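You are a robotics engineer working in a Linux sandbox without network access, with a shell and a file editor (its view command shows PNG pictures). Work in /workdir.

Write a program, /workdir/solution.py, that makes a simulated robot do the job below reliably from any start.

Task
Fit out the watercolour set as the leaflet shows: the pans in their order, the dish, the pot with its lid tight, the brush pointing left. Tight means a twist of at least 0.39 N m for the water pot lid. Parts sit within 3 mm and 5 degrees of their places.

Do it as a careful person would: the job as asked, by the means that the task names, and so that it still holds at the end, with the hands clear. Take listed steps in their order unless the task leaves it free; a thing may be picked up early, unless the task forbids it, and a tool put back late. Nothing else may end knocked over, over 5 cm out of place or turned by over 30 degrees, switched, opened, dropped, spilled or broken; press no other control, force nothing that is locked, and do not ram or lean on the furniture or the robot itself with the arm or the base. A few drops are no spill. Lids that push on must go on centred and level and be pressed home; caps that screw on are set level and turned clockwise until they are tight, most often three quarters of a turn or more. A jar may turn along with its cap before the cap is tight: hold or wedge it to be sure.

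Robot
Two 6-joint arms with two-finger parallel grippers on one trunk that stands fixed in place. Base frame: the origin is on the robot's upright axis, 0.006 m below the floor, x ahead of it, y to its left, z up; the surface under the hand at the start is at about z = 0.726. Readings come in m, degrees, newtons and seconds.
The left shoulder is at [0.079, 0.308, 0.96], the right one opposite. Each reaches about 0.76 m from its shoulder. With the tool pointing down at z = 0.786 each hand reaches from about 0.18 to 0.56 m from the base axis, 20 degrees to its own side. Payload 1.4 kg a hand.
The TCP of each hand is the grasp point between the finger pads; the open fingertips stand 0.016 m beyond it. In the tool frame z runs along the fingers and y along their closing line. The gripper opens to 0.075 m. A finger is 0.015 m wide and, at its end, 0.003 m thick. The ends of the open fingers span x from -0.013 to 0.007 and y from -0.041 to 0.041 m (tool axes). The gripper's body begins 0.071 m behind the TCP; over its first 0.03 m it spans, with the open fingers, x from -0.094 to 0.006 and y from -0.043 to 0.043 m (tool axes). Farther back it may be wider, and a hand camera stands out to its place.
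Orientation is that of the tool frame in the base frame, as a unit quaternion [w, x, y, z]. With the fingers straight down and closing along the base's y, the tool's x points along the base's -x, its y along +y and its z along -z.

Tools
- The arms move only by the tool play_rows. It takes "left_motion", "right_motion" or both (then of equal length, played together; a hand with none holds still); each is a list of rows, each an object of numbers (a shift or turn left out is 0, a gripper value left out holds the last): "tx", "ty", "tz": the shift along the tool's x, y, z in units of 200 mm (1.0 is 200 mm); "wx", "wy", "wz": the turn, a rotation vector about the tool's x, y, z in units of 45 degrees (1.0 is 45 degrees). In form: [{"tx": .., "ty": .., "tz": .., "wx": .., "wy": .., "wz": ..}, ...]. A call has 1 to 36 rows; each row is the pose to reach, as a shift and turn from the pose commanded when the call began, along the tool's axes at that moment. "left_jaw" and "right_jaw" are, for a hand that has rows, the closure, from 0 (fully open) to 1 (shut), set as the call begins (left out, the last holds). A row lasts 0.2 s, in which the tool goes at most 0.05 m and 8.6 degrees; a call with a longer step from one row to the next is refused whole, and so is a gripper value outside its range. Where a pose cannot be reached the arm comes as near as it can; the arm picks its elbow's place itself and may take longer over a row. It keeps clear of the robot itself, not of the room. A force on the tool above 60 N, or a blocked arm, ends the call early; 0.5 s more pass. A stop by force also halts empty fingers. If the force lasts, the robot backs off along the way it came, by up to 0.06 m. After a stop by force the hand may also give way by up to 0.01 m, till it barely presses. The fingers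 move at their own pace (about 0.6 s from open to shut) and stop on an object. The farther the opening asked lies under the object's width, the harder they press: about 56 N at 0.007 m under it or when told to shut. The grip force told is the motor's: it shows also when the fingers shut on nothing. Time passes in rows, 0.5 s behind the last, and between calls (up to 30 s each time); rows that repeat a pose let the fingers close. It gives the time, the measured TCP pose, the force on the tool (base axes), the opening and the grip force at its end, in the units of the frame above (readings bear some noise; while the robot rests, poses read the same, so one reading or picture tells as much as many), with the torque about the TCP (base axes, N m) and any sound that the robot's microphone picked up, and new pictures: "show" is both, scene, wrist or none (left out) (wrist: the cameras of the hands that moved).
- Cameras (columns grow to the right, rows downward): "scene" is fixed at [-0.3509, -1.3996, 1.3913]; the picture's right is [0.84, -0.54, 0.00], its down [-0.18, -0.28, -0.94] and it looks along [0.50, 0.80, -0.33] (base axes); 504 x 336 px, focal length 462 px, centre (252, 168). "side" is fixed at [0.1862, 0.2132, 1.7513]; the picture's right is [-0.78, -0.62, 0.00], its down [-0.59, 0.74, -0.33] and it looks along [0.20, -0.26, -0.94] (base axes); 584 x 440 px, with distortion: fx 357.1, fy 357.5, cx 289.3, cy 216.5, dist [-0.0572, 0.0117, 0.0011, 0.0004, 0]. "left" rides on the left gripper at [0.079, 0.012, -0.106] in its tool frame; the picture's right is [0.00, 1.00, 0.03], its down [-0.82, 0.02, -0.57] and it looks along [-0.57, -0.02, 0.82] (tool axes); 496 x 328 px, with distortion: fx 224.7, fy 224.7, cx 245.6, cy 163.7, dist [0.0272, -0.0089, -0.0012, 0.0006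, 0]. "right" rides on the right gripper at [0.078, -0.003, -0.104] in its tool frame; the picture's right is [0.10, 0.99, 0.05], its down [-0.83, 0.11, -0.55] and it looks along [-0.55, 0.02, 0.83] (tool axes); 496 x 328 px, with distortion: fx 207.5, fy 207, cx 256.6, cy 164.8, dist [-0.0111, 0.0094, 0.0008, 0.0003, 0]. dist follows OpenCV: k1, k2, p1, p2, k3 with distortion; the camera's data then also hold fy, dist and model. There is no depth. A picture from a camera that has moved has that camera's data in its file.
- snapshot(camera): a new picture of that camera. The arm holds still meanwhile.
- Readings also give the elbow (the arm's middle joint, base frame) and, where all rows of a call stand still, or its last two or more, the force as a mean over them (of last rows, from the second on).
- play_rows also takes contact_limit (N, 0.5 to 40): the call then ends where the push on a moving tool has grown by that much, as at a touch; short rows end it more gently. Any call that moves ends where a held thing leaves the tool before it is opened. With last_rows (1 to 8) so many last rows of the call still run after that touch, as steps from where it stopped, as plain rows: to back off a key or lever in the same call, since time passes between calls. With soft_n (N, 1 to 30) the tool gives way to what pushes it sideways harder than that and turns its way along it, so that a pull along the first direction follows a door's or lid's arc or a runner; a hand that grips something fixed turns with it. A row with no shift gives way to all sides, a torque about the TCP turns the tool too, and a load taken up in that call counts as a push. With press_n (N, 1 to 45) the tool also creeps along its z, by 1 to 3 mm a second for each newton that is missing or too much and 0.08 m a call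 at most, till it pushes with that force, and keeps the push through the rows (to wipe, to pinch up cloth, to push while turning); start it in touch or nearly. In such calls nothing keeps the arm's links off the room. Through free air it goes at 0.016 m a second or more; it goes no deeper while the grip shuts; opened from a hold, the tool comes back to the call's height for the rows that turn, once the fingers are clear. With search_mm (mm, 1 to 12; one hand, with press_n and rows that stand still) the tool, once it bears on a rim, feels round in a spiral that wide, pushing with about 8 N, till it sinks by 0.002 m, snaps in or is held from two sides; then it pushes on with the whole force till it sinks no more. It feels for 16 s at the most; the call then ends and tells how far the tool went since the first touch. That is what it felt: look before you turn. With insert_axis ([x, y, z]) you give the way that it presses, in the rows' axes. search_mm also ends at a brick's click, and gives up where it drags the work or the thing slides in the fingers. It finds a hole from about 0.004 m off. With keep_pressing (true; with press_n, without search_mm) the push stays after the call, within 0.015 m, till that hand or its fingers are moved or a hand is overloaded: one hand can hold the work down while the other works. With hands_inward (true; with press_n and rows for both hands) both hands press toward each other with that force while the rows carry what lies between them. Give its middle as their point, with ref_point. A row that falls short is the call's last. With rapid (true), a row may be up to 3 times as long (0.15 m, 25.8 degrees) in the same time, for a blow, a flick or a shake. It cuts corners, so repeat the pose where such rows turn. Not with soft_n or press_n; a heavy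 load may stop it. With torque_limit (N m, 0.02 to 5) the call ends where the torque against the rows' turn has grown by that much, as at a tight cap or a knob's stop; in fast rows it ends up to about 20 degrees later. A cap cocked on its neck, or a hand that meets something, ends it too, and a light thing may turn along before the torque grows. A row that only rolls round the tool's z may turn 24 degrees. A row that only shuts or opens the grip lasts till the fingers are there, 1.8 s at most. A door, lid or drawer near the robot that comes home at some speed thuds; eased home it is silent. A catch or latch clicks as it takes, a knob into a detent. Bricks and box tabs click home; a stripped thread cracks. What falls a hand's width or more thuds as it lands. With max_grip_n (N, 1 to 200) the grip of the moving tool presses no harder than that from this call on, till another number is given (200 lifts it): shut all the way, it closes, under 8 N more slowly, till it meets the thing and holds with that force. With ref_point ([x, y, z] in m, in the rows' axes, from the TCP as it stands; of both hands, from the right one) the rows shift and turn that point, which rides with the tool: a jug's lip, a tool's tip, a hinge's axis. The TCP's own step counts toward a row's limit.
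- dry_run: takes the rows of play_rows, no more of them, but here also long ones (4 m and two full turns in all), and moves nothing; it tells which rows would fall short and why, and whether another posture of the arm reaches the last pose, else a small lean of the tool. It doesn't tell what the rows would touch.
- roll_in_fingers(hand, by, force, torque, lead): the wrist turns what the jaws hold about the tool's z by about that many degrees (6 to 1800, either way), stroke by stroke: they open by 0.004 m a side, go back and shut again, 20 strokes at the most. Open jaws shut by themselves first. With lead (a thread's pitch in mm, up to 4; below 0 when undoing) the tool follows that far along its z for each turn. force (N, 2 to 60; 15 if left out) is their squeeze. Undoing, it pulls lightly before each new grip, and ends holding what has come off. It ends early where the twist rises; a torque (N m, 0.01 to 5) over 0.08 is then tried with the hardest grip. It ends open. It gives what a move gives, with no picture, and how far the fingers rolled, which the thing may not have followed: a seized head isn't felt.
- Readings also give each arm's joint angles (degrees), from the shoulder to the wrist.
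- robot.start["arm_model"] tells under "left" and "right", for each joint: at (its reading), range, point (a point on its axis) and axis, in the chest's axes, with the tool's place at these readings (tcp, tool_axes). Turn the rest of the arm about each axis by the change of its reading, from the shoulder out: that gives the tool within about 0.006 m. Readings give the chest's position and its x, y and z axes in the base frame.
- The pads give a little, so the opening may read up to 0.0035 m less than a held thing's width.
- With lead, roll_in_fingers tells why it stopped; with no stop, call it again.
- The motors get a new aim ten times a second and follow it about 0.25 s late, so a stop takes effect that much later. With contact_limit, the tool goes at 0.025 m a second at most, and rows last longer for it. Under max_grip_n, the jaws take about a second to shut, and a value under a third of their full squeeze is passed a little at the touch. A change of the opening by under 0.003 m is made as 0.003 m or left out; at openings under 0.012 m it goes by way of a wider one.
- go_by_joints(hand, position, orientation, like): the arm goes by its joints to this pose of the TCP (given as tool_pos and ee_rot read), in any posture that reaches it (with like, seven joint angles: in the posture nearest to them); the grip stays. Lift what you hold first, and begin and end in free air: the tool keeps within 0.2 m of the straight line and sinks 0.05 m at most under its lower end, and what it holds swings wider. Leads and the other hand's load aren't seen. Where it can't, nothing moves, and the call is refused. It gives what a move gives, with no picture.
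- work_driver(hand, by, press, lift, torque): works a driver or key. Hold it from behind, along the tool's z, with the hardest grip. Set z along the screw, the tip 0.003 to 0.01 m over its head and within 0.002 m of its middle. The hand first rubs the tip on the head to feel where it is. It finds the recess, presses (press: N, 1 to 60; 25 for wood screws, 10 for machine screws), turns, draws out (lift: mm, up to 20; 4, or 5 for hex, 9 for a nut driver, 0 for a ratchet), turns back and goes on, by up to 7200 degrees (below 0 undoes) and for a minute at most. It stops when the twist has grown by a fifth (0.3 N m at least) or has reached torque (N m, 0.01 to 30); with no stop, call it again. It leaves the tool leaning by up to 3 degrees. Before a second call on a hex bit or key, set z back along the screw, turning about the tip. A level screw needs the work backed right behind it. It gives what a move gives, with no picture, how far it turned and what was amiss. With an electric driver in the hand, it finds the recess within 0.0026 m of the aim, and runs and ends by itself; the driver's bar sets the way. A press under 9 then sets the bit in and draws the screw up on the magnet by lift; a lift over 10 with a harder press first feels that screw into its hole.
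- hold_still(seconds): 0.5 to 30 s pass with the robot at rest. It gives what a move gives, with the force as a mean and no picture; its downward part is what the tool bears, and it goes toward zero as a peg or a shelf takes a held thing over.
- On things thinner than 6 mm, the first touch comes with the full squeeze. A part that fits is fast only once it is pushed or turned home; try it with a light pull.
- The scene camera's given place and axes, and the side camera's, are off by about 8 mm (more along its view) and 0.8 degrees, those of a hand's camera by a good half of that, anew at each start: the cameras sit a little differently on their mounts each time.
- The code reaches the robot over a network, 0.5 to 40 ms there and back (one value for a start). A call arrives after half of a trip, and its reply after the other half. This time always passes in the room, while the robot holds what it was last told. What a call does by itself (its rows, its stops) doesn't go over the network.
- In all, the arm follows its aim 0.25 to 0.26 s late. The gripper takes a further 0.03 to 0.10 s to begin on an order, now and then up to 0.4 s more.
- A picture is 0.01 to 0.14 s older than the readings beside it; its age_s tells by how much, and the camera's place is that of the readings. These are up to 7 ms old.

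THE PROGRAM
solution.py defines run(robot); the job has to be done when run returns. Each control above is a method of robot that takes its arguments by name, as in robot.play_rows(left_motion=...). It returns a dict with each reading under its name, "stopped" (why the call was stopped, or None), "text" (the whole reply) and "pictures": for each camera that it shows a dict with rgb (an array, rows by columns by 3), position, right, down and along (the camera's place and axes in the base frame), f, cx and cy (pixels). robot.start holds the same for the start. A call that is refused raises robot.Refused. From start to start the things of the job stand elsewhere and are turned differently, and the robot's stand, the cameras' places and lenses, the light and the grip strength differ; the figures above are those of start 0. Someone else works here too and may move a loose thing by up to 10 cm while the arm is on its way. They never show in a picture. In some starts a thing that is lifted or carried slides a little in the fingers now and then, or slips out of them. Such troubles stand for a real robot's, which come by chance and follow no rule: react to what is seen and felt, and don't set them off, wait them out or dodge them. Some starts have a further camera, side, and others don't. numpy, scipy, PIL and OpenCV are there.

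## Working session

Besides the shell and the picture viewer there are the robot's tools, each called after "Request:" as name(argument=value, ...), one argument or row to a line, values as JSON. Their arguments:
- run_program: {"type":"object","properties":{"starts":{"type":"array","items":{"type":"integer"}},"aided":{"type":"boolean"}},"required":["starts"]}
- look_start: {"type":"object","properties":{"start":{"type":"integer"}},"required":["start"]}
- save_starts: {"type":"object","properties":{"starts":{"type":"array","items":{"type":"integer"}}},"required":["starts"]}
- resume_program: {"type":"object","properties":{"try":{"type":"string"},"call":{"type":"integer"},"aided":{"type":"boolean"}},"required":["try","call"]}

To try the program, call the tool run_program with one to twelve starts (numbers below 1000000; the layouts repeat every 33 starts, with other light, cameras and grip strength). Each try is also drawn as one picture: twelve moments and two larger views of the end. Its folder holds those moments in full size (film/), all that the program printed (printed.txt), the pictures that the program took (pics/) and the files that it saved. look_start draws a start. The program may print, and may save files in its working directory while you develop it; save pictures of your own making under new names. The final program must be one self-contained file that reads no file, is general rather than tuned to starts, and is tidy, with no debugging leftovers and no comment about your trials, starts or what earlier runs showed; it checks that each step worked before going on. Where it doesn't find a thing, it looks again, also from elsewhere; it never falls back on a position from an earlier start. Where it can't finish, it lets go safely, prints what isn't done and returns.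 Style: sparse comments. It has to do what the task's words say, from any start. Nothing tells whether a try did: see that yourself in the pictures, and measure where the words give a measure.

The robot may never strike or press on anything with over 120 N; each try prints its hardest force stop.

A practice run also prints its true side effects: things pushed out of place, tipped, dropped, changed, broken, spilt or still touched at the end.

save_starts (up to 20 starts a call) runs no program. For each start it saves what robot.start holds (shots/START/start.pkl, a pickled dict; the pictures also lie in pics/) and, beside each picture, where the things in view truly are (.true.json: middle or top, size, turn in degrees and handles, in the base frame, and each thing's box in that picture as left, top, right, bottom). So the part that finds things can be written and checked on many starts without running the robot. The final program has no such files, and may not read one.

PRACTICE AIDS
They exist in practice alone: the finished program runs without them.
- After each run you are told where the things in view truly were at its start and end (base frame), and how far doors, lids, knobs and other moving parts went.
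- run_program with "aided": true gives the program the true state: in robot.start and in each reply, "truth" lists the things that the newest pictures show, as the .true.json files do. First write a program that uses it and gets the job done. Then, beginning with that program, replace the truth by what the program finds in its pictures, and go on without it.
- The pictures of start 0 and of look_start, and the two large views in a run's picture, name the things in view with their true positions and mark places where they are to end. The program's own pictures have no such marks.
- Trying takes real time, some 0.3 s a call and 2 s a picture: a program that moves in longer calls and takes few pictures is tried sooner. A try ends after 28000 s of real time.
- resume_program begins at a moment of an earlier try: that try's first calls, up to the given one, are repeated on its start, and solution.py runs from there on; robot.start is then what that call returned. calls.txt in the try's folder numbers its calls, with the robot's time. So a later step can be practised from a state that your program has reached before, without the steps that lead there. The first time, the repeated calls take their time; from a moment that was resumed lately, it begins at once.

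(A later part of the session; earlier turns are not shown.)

```bash
cd /workdir/dev && cat src/80_plan.py src/85_handle.py
```

```text
# ---------------------------------------------------------------- choosing grips

HAND_OVER = 1.5  # what it costs to put a part down on the way and take it anew


class Planner(Bench):
    def effort(self, hand, tool, opening, boxes, care):
        """How awkward it is to work with the tool in this pose; infinite if it can't be done."""
        room = hand.room(tool)
        if room < -0.5 * DEG:
            return np.inf
        body = hand.body(opening)
        boxes = [box for box in boxes if norm(box[0][:3, 3] - tool[:3, 3]) < norm(box[1]) + 0.24]
        free = clearance(apply(tool, body), boxes, 0.05 * norm((body - TIP) * [1, 0, 1]))
        if free < -5 * MM:
            return np.inf
        sight = np.arccos(unit(tool[:3, :3] @ (hand.mount[:3, 3] - TIP))[2])
        hidden = clearance(apply(tool, np.linspace(hand.mount[:3, 3], TIP, 12)[:-3]), boxes) < 5 * MM
        cramped = room < (2 + 3 * care) * DEG or free < -1.5 * MM
        return (max(1 - room / (14 * DEG), 0) ** 2 + 0.4 * max(1 - free / (1.5 * MM), 0) ** 2
                + (care * max(sight - 50 * DEG, 0) / (20 * DEG)) ** 2 + 3 * hidden + 6 * cramped)

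    def easiest(self, hand, part, grip, T, care=0.5):
        """The least effort, and the tool pose for it, with which the hand holds the part at T."""
        boxes = self.boxes(part, *hand.carried)
        opening = grip.opening if care < 1 else grip.width + 4 * MM
        tools = [T @ S @ grip.T for S in part.turns()]
        return min(((self.effort(hand, tool, opening, boxes, care), tool) for tool in tools), key=lambda e: e[0])

    def target(self, part):
        """Where the part is let go over its seat."""
        return self.holder @ part.seat(self.k, -part.sunk(self.k))

    def free_spots(self, part):
        """Poses in which the part stands level and clear of all else, each with its cost."""
        boxes = self.boxes(part)[2:]
        radius = norm(part.half) * self.k if part.period else part.half[0] * self.k
        for x, y in itertools.product(np.arange(-0.275, 0.1, 0.03), np.arange(-0.27, 0.34, 0.03)):
            p = apply(self.board, (x, y, 0))
            p[2] = self.ground(p) + part.height * self.k
            free = clearance(p - EZ * (part.height - 10) * self.k, boxes) - radius
            if abs(self.on_board(p)) > radius + 0.012 and free > 0.018:
                yield shift(p), 0.3 * max(1 - free / 0.05, 0)

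    def stopover(self, part, holds):
        """The cheapest spot to stand the part on that suits all these pairs of hand and grip."""
        def handy(spot):
            return spot[1] + sum(20 * (norm(spot[0][:2, 3] - hand.chain.base[:2]) - 0.36
                                       - 0.2 * np.sin(slope(grip.T))) ** 2 for hand, grip in holds)

        best = np.inf, None
        for n, (spot, cost) in enumerate(sorted(self.free_spots(part), key=handy)):
            if n >= 8 and best[1] is not None:
                break
            for yaw in np.arange(0, part.period or 0.1, 22.5 * DEG):
                total, T = cost, spot @ turn(EZ * yaw)
                for hand, grip in holds:
                    total += self.easiest(hand, part, grip, T)[0] if total < best[0] else 0
                best = min(best, (total, T), key=lambda b: b[0])
        return best

    def ways_home(self, part):
        """All pairs of hand and grip, and what it costs to seat the part with each."""
        holds = [(hand, grip) for hand in self.hands for grip in part.grips(self.k)]
        return holds, np.array([self.easiest(hand, part, grip, self.target(part), 1)[0] + grip.cost / 2
                                if grip.neat else np.inf for hand, grip in holds])

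    def plan(self, part):
        """Hand, grip and tool pose for taking the part, and a spot to stand it on if it can't go straight home."""
        holds, put = self.ways_home(part)
        takes = [self.easiest(hand, part, grip, part.T) for hand, grip in holds]
        take = np.array([takes[i][0] + grip.cost / 2 + 0.4 * part.failed_holds.count(i) for i, (_, grip) in enumerate(holds)])
        i = np.argmin(take + put)
        best = take[i] + put[i], i, None
        for i, j in itertools.product(np.argsort(take)[:3], np.argsort(put)[:3]):
            if take[i] + put[j] + HAND_OVER < best[0] - (0.6 if best[2] is not None else 0):
                cost, spot = self.stopover(part, [holds[i], holds[j]])
                best = min(best, (take[i] + put[j] + HAND_OVER + cost / 2, i, spot), key=lambda b: b[0])
        cost, i, spot = best
        if cost == np.inf:
            raise Trouble("no way to bring the %s to its place" % part.name)
        note('plan', part.name, cost, take[i], put[i], put.min(), holds[i][0].name, 'pitch', 180 - slope(holds[i][1].T) / DEG, 'width', holds[i][1].width * 1000, spot is not None and spot[:3, 3] * 1000)
        part.last_hold = i
        return *holds[i], takes[i][1], spot
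# ---------------------------------------------------------------- taking and putting

SWEEPS = (1, 1.15, 1.35)  # how widely each attempt slides a part into its seat


def within(d, across, height, degrees):
    return norm(d[:2]) < across * MM and abs(d[2]) < height * MM and norm(d[3:]) < degrees * DEG


def across_sight(view, A, B):
    """How far two poses lie apart across the line of sight, where a picture is exact, and along it."""
    sight, d = unit(A[:3, 3] - view.T[:3, 3]), B[:3, 3] - A[:3, 3]
    return norm(np.cross(d, sight)), d @ sight


def way_out(tool):
    """Upward, within the plane between the jaws."""
    return unit(EZ - tool[2, 1] * tool[:3, 1])


class Handler(Planner):
    def set_holder(self, T):
        self.holder = T
        for part in self.parts:
            if part.home is not None:
                part.T = T @ part.home

    def follow_holder(self, view):
        free = view.free.copy()
        for part in self.parts:
            if part.T is not None and part.home is None and self.on_holder(part.T[:3, 3]) > -0.02:
                blank(view, apply(part.T, part.points(self.k)))
        fit = closest(self.fit_holder(view, reach) for reach in (0, 8 * MM))
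        if fit.support < 0.8:
            fit = closest([fit, self.fit_holder(view, 18 * MM, np.arange(-6, 7, 2) * DEG)])
        view.free = free
        note('holder', fit.support, fit.least, fit.count, gap_between(self.holder, fit.T) / U)
        if fit.support < 0.55 or fit.count < 30:
            raise Trouble("the holder isn't where it was")
        self.set_holder(fit.T)

    def tilted(self, view, part, shape, fit):
        """The best fit with the tilt set free. A held part can only turn about the closing line."""
        fits = [fit_pose(view, shape, fit.T, spread(part.give, part.play), reaches=(5, 4, 3, 2, 1.5))]
        if fit.support < 0.78:
            tilts = np.vstack([ring((0, 0, 0), a, ANY, n)[:, :3] for a, n in ((15, 6), (30, 10))]) * (part.play > 1)
            if self.holding(part):
                tilts = np.outer((-30, -20, -10, 10, 20, 30), view.tool[:3, 1] @ part.T[:3, :3])
            fits += [fit_pose(view, shape, part.T @ turn(tilt * DEG), spread(part.give, part.play / 2), 0.01, plane=view.T)
                     for tilt in tilts]
        return closest([fit] + [f for f in fits if f.support > 0.7 and f.least > 0.5
                                and unit(apply(inv(f.T), view.T[:3, 3]))[2] > 0.15])

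    def match(self, view, part, edges_of, search):
        def shape(eye):
            model = edges_of(eye, self.k)
            P = apply(part.T, model[:, :3])
            return model[(self.on_holder(P) < 0) | (apply(inv(self.holder), P)[:, 2] > 2.5 * MM)]

        held = self.holding(part)
        turns = np.array([0, -3, 3, -6, 6]) * DEG if part.period and search > 5 * MM else (0,)
        searches = [(0, view.T), (search, view.T)] + [(search, np.eye(4))] * (not held)
        fit = closest(fit_pose(view, shape, part.T, spread(part.give, part.play * EZ + 0.03), reach, turns, plane=plane)
                      for reach, plane in searches)
        loose = fit if part is self.brush and not held else self.tilted(view, part, shape, fit)
        note(part.name, fit.support, fit.least, fit.count, gap_between(part.T, fit.T) / U, 'loose', loose.closeness - fit.closeness, slope(inv(fit.T) @ loose.T) / DEG)
        return loose if slope(inv(fit.T) @ loose.T) > 3 * DEG and loose.closeness > fit.closeness + 0.16 else fit

    def follow(self, view, part, search, trust=1.0):
        """Bring the part's pose up to date. A change along the line of sight counts only as far as it is trusted."""
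        fit = Fit(part.T)
        for shape in part.shapes():
            if fit.support < 0.75:
                fit = max(fit, self.match(view, part, shape, search), key=lambda f: f.support + f.least + 0.1 * (f is fit))
        if fit.support < 0.55 or fit.count < 20 or fit.least < 0.35 and part is not self.brush:
            note('UNSEEN', part.name)
            raise Trouble("the %s isn't where it was" % part.name)
        across, along = across_sight(view, part.T, fit.T)
        if slope(inv(fit.T) @ part.T) > 2.5 * DEG:
            part.T = fit.T
        elif trust or across > 0.7 * MM:
            most = across + trust * abs(along)
            part.T = shift(unit(part.T[:3, 3] - view.T[:3, 3]) * (np.clip(along, -most, most) - along)) @ fit.T

    def watch(self, hand, part, search=5 * MM, trust=0.3):
        """Look at the part. A held one that can't be made out counts as unmoved while the fingers feel it."""
        view = hand.look()
        if part not in hand.carried:
            self.follow(view, part, search, trust)
        elif hand.gap < 6 * MM:
            raise Trouble("the %s slipped out" % part.name)
        else:
            part.T = view.tool @ hand.carried[part]
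            with contextlib.suppress(Trouble):
                self.follow(view, part, search, trust)
            hand.carried[part] = inv(view.tool) @ part.T
        return view

    def take(self, part):
        """Pick the part up. Returns the spot to stand it on if it can't go straight home."""
        for _ in range(3):
            hand, grip, tool, spot = self.plan(part)
            planned, hold = part.T, inv(part.T) @ tool
            self.travel(hand, hand.raised(tool, 0.05 + part.bite * MM), OPEN)
            self.watch(hand, part, 18 * MM, 1.0)
            if within(gap_between(planned, part.T), 8, 8, 5):
                break
        self.close_on(hand, part, hold, grip)
        hand.step(EZ * 0.026, 4 * MM)
        self.watch(hand, part, 8 * MM)
        return spot

    def close_on(self, hand, part, hold, grip, from_above=True):
        def goal(above):
            return hand.raised(shift(way_out(part.T @ hold) * above * MM) @ part.T @ hold, 0)

        for above, height in [(part.bite + 10, 4)] * from_above + [(0, 1.3)]:
            # With the jaws one over the other, a run-up would bring the lower one against the part.
            go = hand.move if above or abs(goal(0)[2, 1]) < 0.35 else hand.creep
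            for _ in range(5):
                go(goal(above), opening=grip.opening)
                with contextlib.suppress(Trouble):
                    self.watch(hand, part)
                d = gap_between(hand.T, goal(above))
                note('reach', above, d / U)
                if within(d, 2.5, height, 2):
                    break
            if not within(d, 6, 4, 6):
                raise Trouble("the %s is out of reach" % part.name)
        self.on_rests &= part is not self.brush
        hand.set_jaw(0, 5, max_grip_n=part.squeeze)
        note('gap', hand.gap * 1000, grip.width * 1000)
        if abs(hand.gap - grip.width + 1.5 * MM) > 3.5 * MM:
            raise Trouble("the fingers missed the %s" % part.name)
        hand.carried[part], part.home, part.taken_from = part.clamped(inv(hand.T) @ part.T), None, part.T

    def let_go(self, hand, part):
        part.T = hand.T @ hand.carried[part]
        hand.carried.clear()
        hand.set_jaw(hand.gap + 7 * MM, 4)
        hand.step(way_out(hand.T) * (part.bite + 10) * MM, 4 * MM)
        hand.step(EZ * 0.025, 0.01)
        boxes = self.boxes(part)
        hand.set_jaw(next((gap for gap in (OPEN, 0.055) if clearance(apply(hand.T, hand.body(gap)), boxes) > 4 * MM), hand.gap))

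    def as_held(self, hand, part):
        return Grip(inv(hand.carried[part]), hand.gap, 0, 3 * MM)

    def stand(self, hand, part, spot=None):
        """Stand the part on the spot, or on another if the hand can't reach that one as it holds the part."""
        held = self.as_held(hand, part)
        if spot is None or self.easiest(hand, part, held, spot)[0] > 5:
            holds, costs = self.ways_home(part)
            found = (self.stopover(part, [(hand, held)] + after)[1] for after in ([holds[costs.argmin()]], []))
            spot = next((T for T in found if T is not None), None)
            if spot is None:
                raise Trouble("there is no room to put the %s down" % part.name)
        tool = self.easiest(hand, part, held, spot)[1]
        spot = tool @ hand.carried[part]
        self.travel(hand, hand.raised(tool, 0.012))
        self.watch(hand, part, 8 * MM)
        tool = spot @ inv(hand.carried[part])
        hand.move(shift(0, 0, 6 * MM) @ tool)
        hand.creep(shift(0, 0, -MM) @ tool)
        self.let_go(hand, part)
        part.T = levelled(part.T)

    def look_down(self, hand, part):
        """See the held part and the holder below it. Under the lid, see whether the pot stands or has come along."""
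        view = self.watch(hand, part, 8 * MM)
        self.follow_holder(view)
        if part not in (self.lid, self.jar):
            return

        def wall(T, depth):
            toward = unit(apply(inv(T), view.T[:3, 3]) * [1, 1, 0])
            return np.median(redness(colours_at(view, T, (toward * POT_R - np.outer(depth + np.arange(8), EZ)) * self.k)))

        seat = self.holder @ self.pot.seat(self.k)
        blank(view, apply(part.T, self.lid.points(self.k)))
        fit = fit_pose(view, lambda eye: pot_shape(eye, self.k), seat, spread(3, 1), 4 * MM)
        stands = fit.support - 0.4 * wall(seat, 24) > 0.77
        note('stands', part.name, fit.support, wall(seat, 24), wall(part.T, 30))
        if part is self.jar and stands:
            self.parts[9:10], self.snug, self.tight = [self.pot, self.lid], False, False
            self.pot.T, self.pot.home, self.lid.T, self.lid.home = seat, self.pot.seat(self.k), part.T, None
            hand.carried[self.lid] = hand.carried.pop(part)
            raise Trouble("the lid hasn't caught the thread")
        if part is self.lid and not stands:
            self.pot.home = None
            if wall(part.T, 30) < 0.05:
                self.parts[9:11], self.jar.T, self.jar.home = [self.jar], part.T, None
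                hand.carried[self.jar] = hand.carried.pop(part)
            raise Trouble("the pot has left its seat")

    def insert(self, hand, part):
        """Dip one edge of the part into its seat, slide that edge to the wall, and stand the part upright there."""
        k, sunk = self.k, part.sunk(self.k)
        cost, tool = self.easiest(hand, part, self.as_held(hand, part), self.target(part), 1)
        if cost == np.inf:
            return False
        S = inv(self.target(part)) @ tool @ hand.carried[part]

        def goal(entry, above, push=0.0, share=0.0):
            way, tilt = entry
            edge = part.low_edge(way, k)
            return (self.holder @ part.seat(k, above) @ edge @ pose(rot(tilt * share), way * push * MM) @ inv(edge) @ S
                    @ inv(hand.carried[part]))

        def place(way=np.zeros(3)):
            """Where the foot, or its edge on that side, is as seen from the mouth of the seat."""
            edge = part.low_edge(way, k)
            return (inv(self.holder @ part.seat(k, 0) @ edge) @ hand.T @ hand.carried[part] @ inv(S) @ edge)[:3, 3]

        def look():
            self.follow_holder(self.watch(hand, part, trust=0))
            foot = shift(0, 0, -part.height * k); note('AT', gap_between(part.seat(k, 0) @ foot, inv(self.holder) @ part.T @ inv(S) @ foot) / U, 'F', hand.reply[hand.name + '_contact_force'])

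        def attempt(entry, hover, *path):
            for _ in range(5):
                hand.move(goal(entry, *hover))
                look()
                if within(gap_between(hand.T, goal(entry, *hover)), 1.3, 1.2, 1.2):
                    break
            note('TRY', part.name, entry[0], 'off', gap_between(goal(entry, *hover), hand.T)[:3] @ self.holder[:3, :3] / MM)
            for stage in path:
                hand.creep(goal(entry, *stage))
                note('stage', gap_between(goal(entry, stage[0], 0, stage[2]), hand.T)[:3] @ self.holder[:3, :3] / MM, place(entry[0])[2] * 1000)
                if place(entry[0])[2] > min(stage[0] + 6.5 * MM, 2 * MM):
                    return False
            for _ in range(5):
                before = place()[2]
                hand.creep(goal(entry, max(before - 4 * MM, -sunk - 0.7 * MM), part.push))
                note('sink', before * 1000, place()[2] * 1000)
                if not MM - sunk < place()[2] < before - MM:
                    break
            with contextlib.suppress(Trouble):
                look()
                # Only a part that is in its seat stays in the same place whichever way it is pushed.
                caught = any(norm(place() - end) < 0.8 * MM and entry[0] @ way < -0.5 for way, end in ends)
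                ends.append((entry[0], place()))
                return place()[2] < (-0.7 * MM if caught else 2.2 * MM - 0.8 * sunk) and abs(place()[0]) < part.leeway * MM

        boxes, entries = self.boxes(part), part.entries((inv(self.target(part)) @ tool @ hand.mount)[:3, 3])
        back = (inv(self.holder) @ self.holder_at_first @ part.seat(k) - part.seat(k))[:3, 3]
        efforts = [self.effort(hand, goal(entry, 0, 0, 1), hand.gap, boxes, 1) - entry[0] @ back / 0.03 for entry in entries]
        entries = [entries[i] for i in np.argsort(efforts) if efforts[i] <= min(efforts) + 4]
        note('entry', entries[0][0], cost, np.array(efforts))
        self.travel(hand, hand.raised(goal(entries[0], 0, 0, 1), 0.024))
        ends = []
        for n, (wide, path) in enumerate(zip(SWEEPS, part.paths)):
            entry = entries[(n + part.failures) % len(entries)]
            self.look_down(hand, part)
            at_rest = self.holder
            done = attempt(entry, *[(above * MM, push * wide, share) for above, push, share in path])
            self.set_holder(at_rest)
            note('DONE', done)
            if done:
                return True
            hand.step(EZ * (0.026 - min(place()[2], 0)), 3 * MM)
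        self.look_down(hand, part)
        return False

    def check_seat(self, view, part):
        """Note where the part lies at its seat, and whether that is home."""
        part.T, part.home = self.holder @ part.seat(self.k), None
        self.follow_holder(view)
        part.T = seat = self.holder @ part.seat(self.k)
        self.follow(view, part, 8 * MM)
        if part in self.pans:
            if not part.check(view, part.T, self.k):
                raise Trouble("the %s isn't in its pocket" % part.name)
            part.unlike = min(part.unlike, paint_costs([tint_of(view, part.T, self.k)])[:, 0], key=min)
        across, along = across_sight(view, seat, part.T)
        turned = min(norm(rotvec(inv(seat @ S) @ part.T) * (part.play > 1)) for S in part.turns())
        note('HOME', part.name, across * 1000, along * 1000, turned / DEG, gap_between(part.seat(self.k), inv(self.holder) @ part.T)[:3] * 1000)
        if part is self.brush:
            across, turned = max(across / 2.5, abs(apply(inv(seat), part.T[:3, 3])[0])), 2 * turned
        if across < 1.7 * MM and abs(along) < 0.028 * norm(seat[:3, 3] - view.T[:3, 3]) and turned < 4 * DEG:
            part.home = inv(self.holder) @ part.T

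    def put(self, hand, part):
        if not self.insert(hand, part):
            self.stand(hand, part)
            raise Trouble("the %s doesn't go in" % part.name)
        self.let_go(hand, part)
        self.check_seat(hand.look(), part)
```

```bash
cd /workdir/dev && cat src/88_lid.py src/90_job.py; cat exp10.py; cat mk.sh
```

```text
# ---------------------------------------------------------------- screwing the lid on

RUN_DOWN = 560 * DEG
TWIST, LEAST_TWIST = 0.9, 0.6  # N m as read, which includes the wrist's friction
STROKE = 50 * DEG
STAND_BY = 0.07


class Closer(Handler):
    def spin(self, hand, T, angle):
        """Turn the hand about the z axis of frame T."""
        start, n = hand.true(hand.command), int(np.ceil(abs(angle) / (7 * DEG) + 1e-6))
        axis = shift(start[:3, 3] - hand.T[:3, 3]) @ T
        rows = [hand.chain.nearest(hand.read(axis @ turn(EZ * angle * (i + 1) / n) @ inv(axis) @ start)) for i in range(n)]
        hand.play(rows + rows[-1:])

    def best_stroke(self):
        """Hand, grip, first tool pose and angle of a long clockwise stroke on the lid, from whose end it can be lifted."""
        boxes, best, step = self.boxes(self.jar), (np.inf,), 15 * DEG
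        for hand, grip in itertools.product(self.hands, self.jar.grips(self.k)):
            tools = [self.jar.T @ turn(-EZ * step * i) @ grip.T for i in range(24)] * 2
            cost = [self.effort(hand, tool, grip.opening, boxes, 0.5) for tool in tools[:24]] * 2
            for first, n in itertools.product(range(24), range(2, 11)):
                total = max(cost[first:first + n + 1]) + 10 / n + (np.pi - slope(grip.T)) / (15 * DEG)
                if total < best[0]:
                    total += self.effort(hand, shift(0, 0, 0.025) @ tools[first + n], grip.opening, boxes, 0) / 2
                    best = min(best, (total, hand, grip, tools[first], n * step), key=lambda b: b[0])
        if best[0] == np.inf:
            raise Trouble("no way to turn the lid")
        note('stroke', best[0], best[1].name, 180 - slope(best[2].T) / DEG, best[4] / DEG)
        return best[1:]

    def screw_down(self):
        """Run the lid down on the seated pot, which turns along once the lid is snug, and lift both by the lid."""
        jar = self.jar
        hand, grip, tool, stroke = self.best_stroke()
        hold = inv(jar.T) @ tool
        self.travel(hand, hand.raised(tool, 0.04), OPEN)
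        self.watch(hand, jar, 18 * MM, 1.0)
        for i in range(min(int(np.ceil(RUN_DOWN / stroke)), 6)):
            if i:
                hand.carried.clear()
                hand.set_jaw(grip.opening + 6 * MM)
                self.spin(hand, jar.T, stroke)
                self.watch(hand, jar, 8 * MM)
            self.close_on(hand, jar, hold, grip, not i)
            hand.step(-EZ * 3.5 * MM, MM)
            self.spin(hand, hand.T @ hand.carried[jar], -stroke)
            st('stroke', hand)
        hand.step(EZ * 0.02, 2 * MM)
        hand.step(EZ * 0.018, 4 * MM)
        self.snug = True
        self.look_down(hand, jar)

    def clasp(self, T, back=0.0):
        """The helping hand at the foot of the closed pot. It comes along T's x and from below, clear of the other hand."""
        return T @ pose(rot(-EY * 113 * DEG) @ DOWN, -44 * self.k * EZ) @ shift(0, 0, -7 * MM - back)

    def meeting(self, hand):
        """A low pose for the closed pot at which both hands have room, and the pose of the hand that holds it there."""
        helper, grip, boxes = self.other(hand), inv(hand.carried[self.jar]), self.boxes(self.jar)
        best = (np.inf,)
        for z, x, y in itertools.product(np.arange(0.18, 0.3, 0.02), np.arange(0.28, 0.53, 0.05), np.arange(0.25, -0.2, -0.05)):
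            p = np.array([x, y * hand.side, self.table + z])
            cost, T = 12 * z, pose(rot(EZ * helper.bearing(p)) @ rot(EY * 25 * DEG), p)
            for back in (STAND_BY, STAND_BY / 2, 0):
                low = shift(0, 0, -0.012) @ self.clasp(T, back)
                cost += self.effort(helper, low, OPEN, boxes, 0) if cost < best[0] else 0
            for away in np.array([0, -20, 20, -40, 40, -60, 60, -80, 80]) * DEG:
                total, middle = cost + away ** 2, T @ turn(EZ * (away - heading(grip)))
                for a in (-STROKE / 2, STROKE / 2):
                    total += self.effort(hand, middle @ turn(EZ * a) @ grip, hand.gap, boxes, 0) if total < best[0] else 0
                best = min(best, (total, T, middle @ grip), key=lambda b: b[0])
        if best[0] == np.inf:
            raise Trouble("no room for both hands at the pot")
        note('meeting', best[0], best[1][:3, 3] * 1000, heading(inv(best[1]) @ best[2]) / DEG)
        return best[1:]

    def clasp_pot(self, helper, T):
        """Guide the helping hand round the pot by its own camera."""
        foot = shift(0, 0, -JAR_Z * self.k) @ turn(EX * np.pi)

        def seen(search):
            view = helper.look()
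            fit = fit_pose(view, lambda eye: foot_shape(eye, self.k), T @ foot, spread(10, np.array([1.5, 1.5, 0.03])),
                           search, reaches=(5, 4, 3, 2, 1.5), plane=view.T)
            note('foot', fit.support, fit.count, gap_between(T @ foot, fit.T) / U)
            if fit.support < 0.5:
                raise Trouble("the helping hand doesn't see the pot")
            return fit.T @ inv(foot)

        T = seen(0.03)
        for back, close in ((0.03, 3), (0, 1.8)):
            for _ in range(4):
                helper.move(self.clasp(T, back))
                T = seen(8 * MM)
                note('clasp', gap_between(helper.T, self.clasp(T, back)) / U)
                if within(gap_between(helper.T, self.clasp(T, back)), close, 2.5, 2):
                    break

    def twist(self, hand, helper):
        """One stroke, in small steps, with the pot held fast. Tells whether the lid came tight."""
        helper.set_jaw(0, 5, max_grip_n=200)
        st('clasped %.1f' % (helper.gap * 1000), hand)
        if abs(helper.gap - 2 * POT_R * self.k + 1.5 * MM) > 3.5 * MM:
            raise Trouble("the helping hand missed the pot")
        turned, twists = 0, [0]
        while turned < STROKE:
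            step = (5 if twists[-1] < 0.3 else 2.5) * DEG
            self.spin(hand, hand.T @ hand.carried[self.jar], -step)
            st('twist', hand)
            turned += step
            twists.append(np.dot(hand.reply[hand.name + "_ft_torque"], (hand.reading @ hand.carried[self.jar])[:3, 2]))
            # Weak pads slip on a tight lid before the full twist is reached.
            if twists[-1] > TWIST or np.sum(np.array(twists) > LEAST_TWIST) > 12:
                return True
        return False

    def tighten(self, hand):
        """One hand holds the pot from the side while the other turns the lid."""
        helper = self.other(hand)
        T, tool = self.meeting(hand)
        self.travel(hand, tool)
        self.travel(helper, self.clasp(T, STAND_BY), OPEN, alone=False)
        stand_by = helper.T
        try:
            self.clasp_pot(helper, T)
            for back in [STROKE / 2] + [STROKE] * 14:
                self.spin(hand, hand.T @ hand.carried[self.jar], back)
                self.tight = self.twist(hand, helper)
                if self.tight:
                    break
                helper.set_jaw(helper.gap + 0.016, 4)
        finally:
            helper.set_jaw(OPEN, 5)
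            helper.step(gap_between(helper.T, stand_by)[:3])
            self.park(helper)
        self.watch(hand, self.jar, 8 * MM)
# ---------------------------------------------------------------- the job

PATIENCE = 8  # mishaps with one part before it is given up


class Job(Closer):
    def find_holder_again(self):
        near = self.nearest_hand(self.holder[:3, 3])
        for (distance, roll), hand in itertools.product(((0.26, 0), (0.33, -40), (0.33, 40)), (near, self.other(near))):
            for view in self.tour(hand, [hand.aimed(self.holder[:3, 3], distance, roll)]):
                if (fit := self.spot_holder(view)) is not None:
                    return self.set_holder(fit.T)
        raise Trouble("the holder wasn't found again")

    def inspect(self, part):
        """See whether the part sits in its place, from more than one side if need be."""
        seat = self.holder @ part.seat(self.k)
        hand, seen = self.nearest_hand(seat[:3, 3]), None
        for view in self.tour(hand, [hand.aimed(seat[:3, 3], 0.17 + 0.7 * part.half[0] * MM, roll, 5) for roll in (0, -45, 45)]):
            with contextlib.suppress(Trouble):
                self.check_seat(view, part)
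                seen = part.T
                if part.home is not None and (part not in self.pans or part.unlike[self.pans.index(part)] < 0.12):
                    break
        if seen is None:
            raise Trouble("the %s isn't at its place" % part.name)
        part.T = seen

    def back_off(self, hand):
        """Lift the hand out of the work, with what it still holds."""
        hand.play([hand.command] * 7)
        for part, hold in hand.carried.items():
            part.T = hand.T @ hold
        if hand.gap < 6 * MM:
            hand.carried.clear()
        if not hand.carried:
            hand.set_jaw(hand.gap + 7 * MM)
        if hand.T[2, 3] < self.table + 0.11:
            hand.step(EZ * 0.035, 4 * MM)

    def recover(self, part):
        """After a mishap: get clear, and see anew where the holder and the part are."""
        for hand in self.hands:
            self.back_off(hand)
        at_seat = part.T is not None and norm(gap_between(part.T, self.target(part))[:2]) < 0.015
        self.find_holder_again()
        if hand := self.holding(part):
            return self.watch(hand, part, 12 * MM) if part.failures % 2 else self.stand(hand, part)
        if at_seat:
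            with contextlib.suppress(Trouble):
                return self.inspect(part)
        self.search([part])

    def in_the_way(self, part):
        """Another part that lies on this one's seat."""
        middle = part.box(self.target(part), self.k)[0][:3, 3]
        points = np.vstack([middle, middle + 0.8 * (apply(self.target(part), part.points(self.k)) - middle)])
        loose = (other for other in self.parts if other is not part and other.home is None and other.T is not None)
        return next((other for other in loose if clearance(points, [other.box(other.T, self.k)]) < 0), None)

    def advance(self, part):
        """Bring the part one stage nearer to being fitted."""
        loose, spot = part is self.jar and not self.tight, None
        for other in self.parts:
            if other is not part and self.holding(other):
                self.stand(self.holding(other), other)
        if part.T is None:
            self.search([part])
        if loose and part.home is not None:
            self.screw_down()
        elif not self.holding(part):
            spot = self.take(part)
        if loose and self.snug:
            self.tighten(self.holding(part))
        if spot is None and not self.in_the_way(part):
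            self.put(self.holding(part), part)
        else:
            self.stand(self.holding(part), part, spot)

    def undone(self):
        if self.lid in self.parts and self.lid.home is not None:
            self.parts[9:11], self.jar.T, self.jar.home = [self.jar], self.lid.T, self.lid.home
        return [part for part in self.parts if part.home is None or part is self.jar and not self.tight]

    def next_part(self):
        """What a hand holds, or else the first part that is still to do. A pan that gives trouble waits for the other pans."""
        todo = [part for part in self.undone() if part.failures < PATIENCE and (part is not self.lid or self.pot.home is not None)]
        first = min(todo, key=lambda part: part.failures // 3 if part in self.pans else np.inf, default=None)
        before = [part for part in todo if self.holding(part)] + [part for part in todo if part is self.in_the_way(first)]
        return next(iter(before), first)

    def give_up(self, part):
        if hand := self.holding(part):
            for spot in (None, part.taken_from):
                with contextlib.suppress(Trouble):
                    return self.stand(hand, part, spot)
            self.let_go(hand, part)

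    def work(self):
        upset = None
        for _ in range(120):
            part = upset if upset in self.parts else self.next_part()
            if part is None:
                break
            try:
                self.recover(part) if upset else self.advance(part)
                upset = None
            except Trouble as trouble:
                note('TROUBLE', trouble)
                part.failures += 1
                part.failed_holds.append(part.last_hold)
                upset = part if part.failures <= PATIENCE else None
            if part.failures >= PATIENCE and not upset:
                self.give_up(part)

    def survey(self):
        views = self.calibrate()
        self.read_leaflet(views)
        with contextlib.suppress(Trouble):
            self.search(self.parts, views)

    def review(self):
        self.find_holder_again()
        for part in self.parts:
            if part.home is not None:
                with contextlib.suppress(Trouble):
                    self.inspect(part)
        self.sort_colours()

    def sort_colours(self):
        """Pans that were taken for one another trade their places on the map, and are to be fitted anew."""
        cost, seen = np.array([pan.unlike for pan in self.pans]).T, [(pan.T, pan.unlike) for pan in self.pans]
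        note('colours', np.diag(cost))
        for i, j in zip(*linear_sum_assignment(cost - 0.05 * np.eye(len(cost)))):
            if i != j:
                (self.pans[i].T, self.pans[i].unlike), self.pans[i].home, self.pans[i].failures = seen[j], None, 0

    def withdraw(self, hand):
        for part in list(hand.carried):
            self.give_up(part)
        self.park(hand)


def run(robot):
    job = Job(robot)
    try:
        job.survey()
        for _ in range(3):
            if job.next_part() is not None:
                job.work()
                note('REVIEW')
                job.review()
    except (Trouble, robot.Refused) as trouble:
        print("Stopped early:", trouble)
    for hand in job.hands:
        with contextlib.suppress(Trouble, robot.Refused):
            job.withdraw(hand)
    undone = [part.name + " (lid not tight)" * (part is job.jar and not job.tight) for part in job.undone()]
    print("Not done: " + ", ".join(undone) if undone else "The set is fitted out.")
cd /workdir/dev; for f in src/*.py $1 dbg.py; do cat $f; echo; echo; done > ../solution.py; python3 -c "import ast;ast.parse(open('../solution.py').read())"
```

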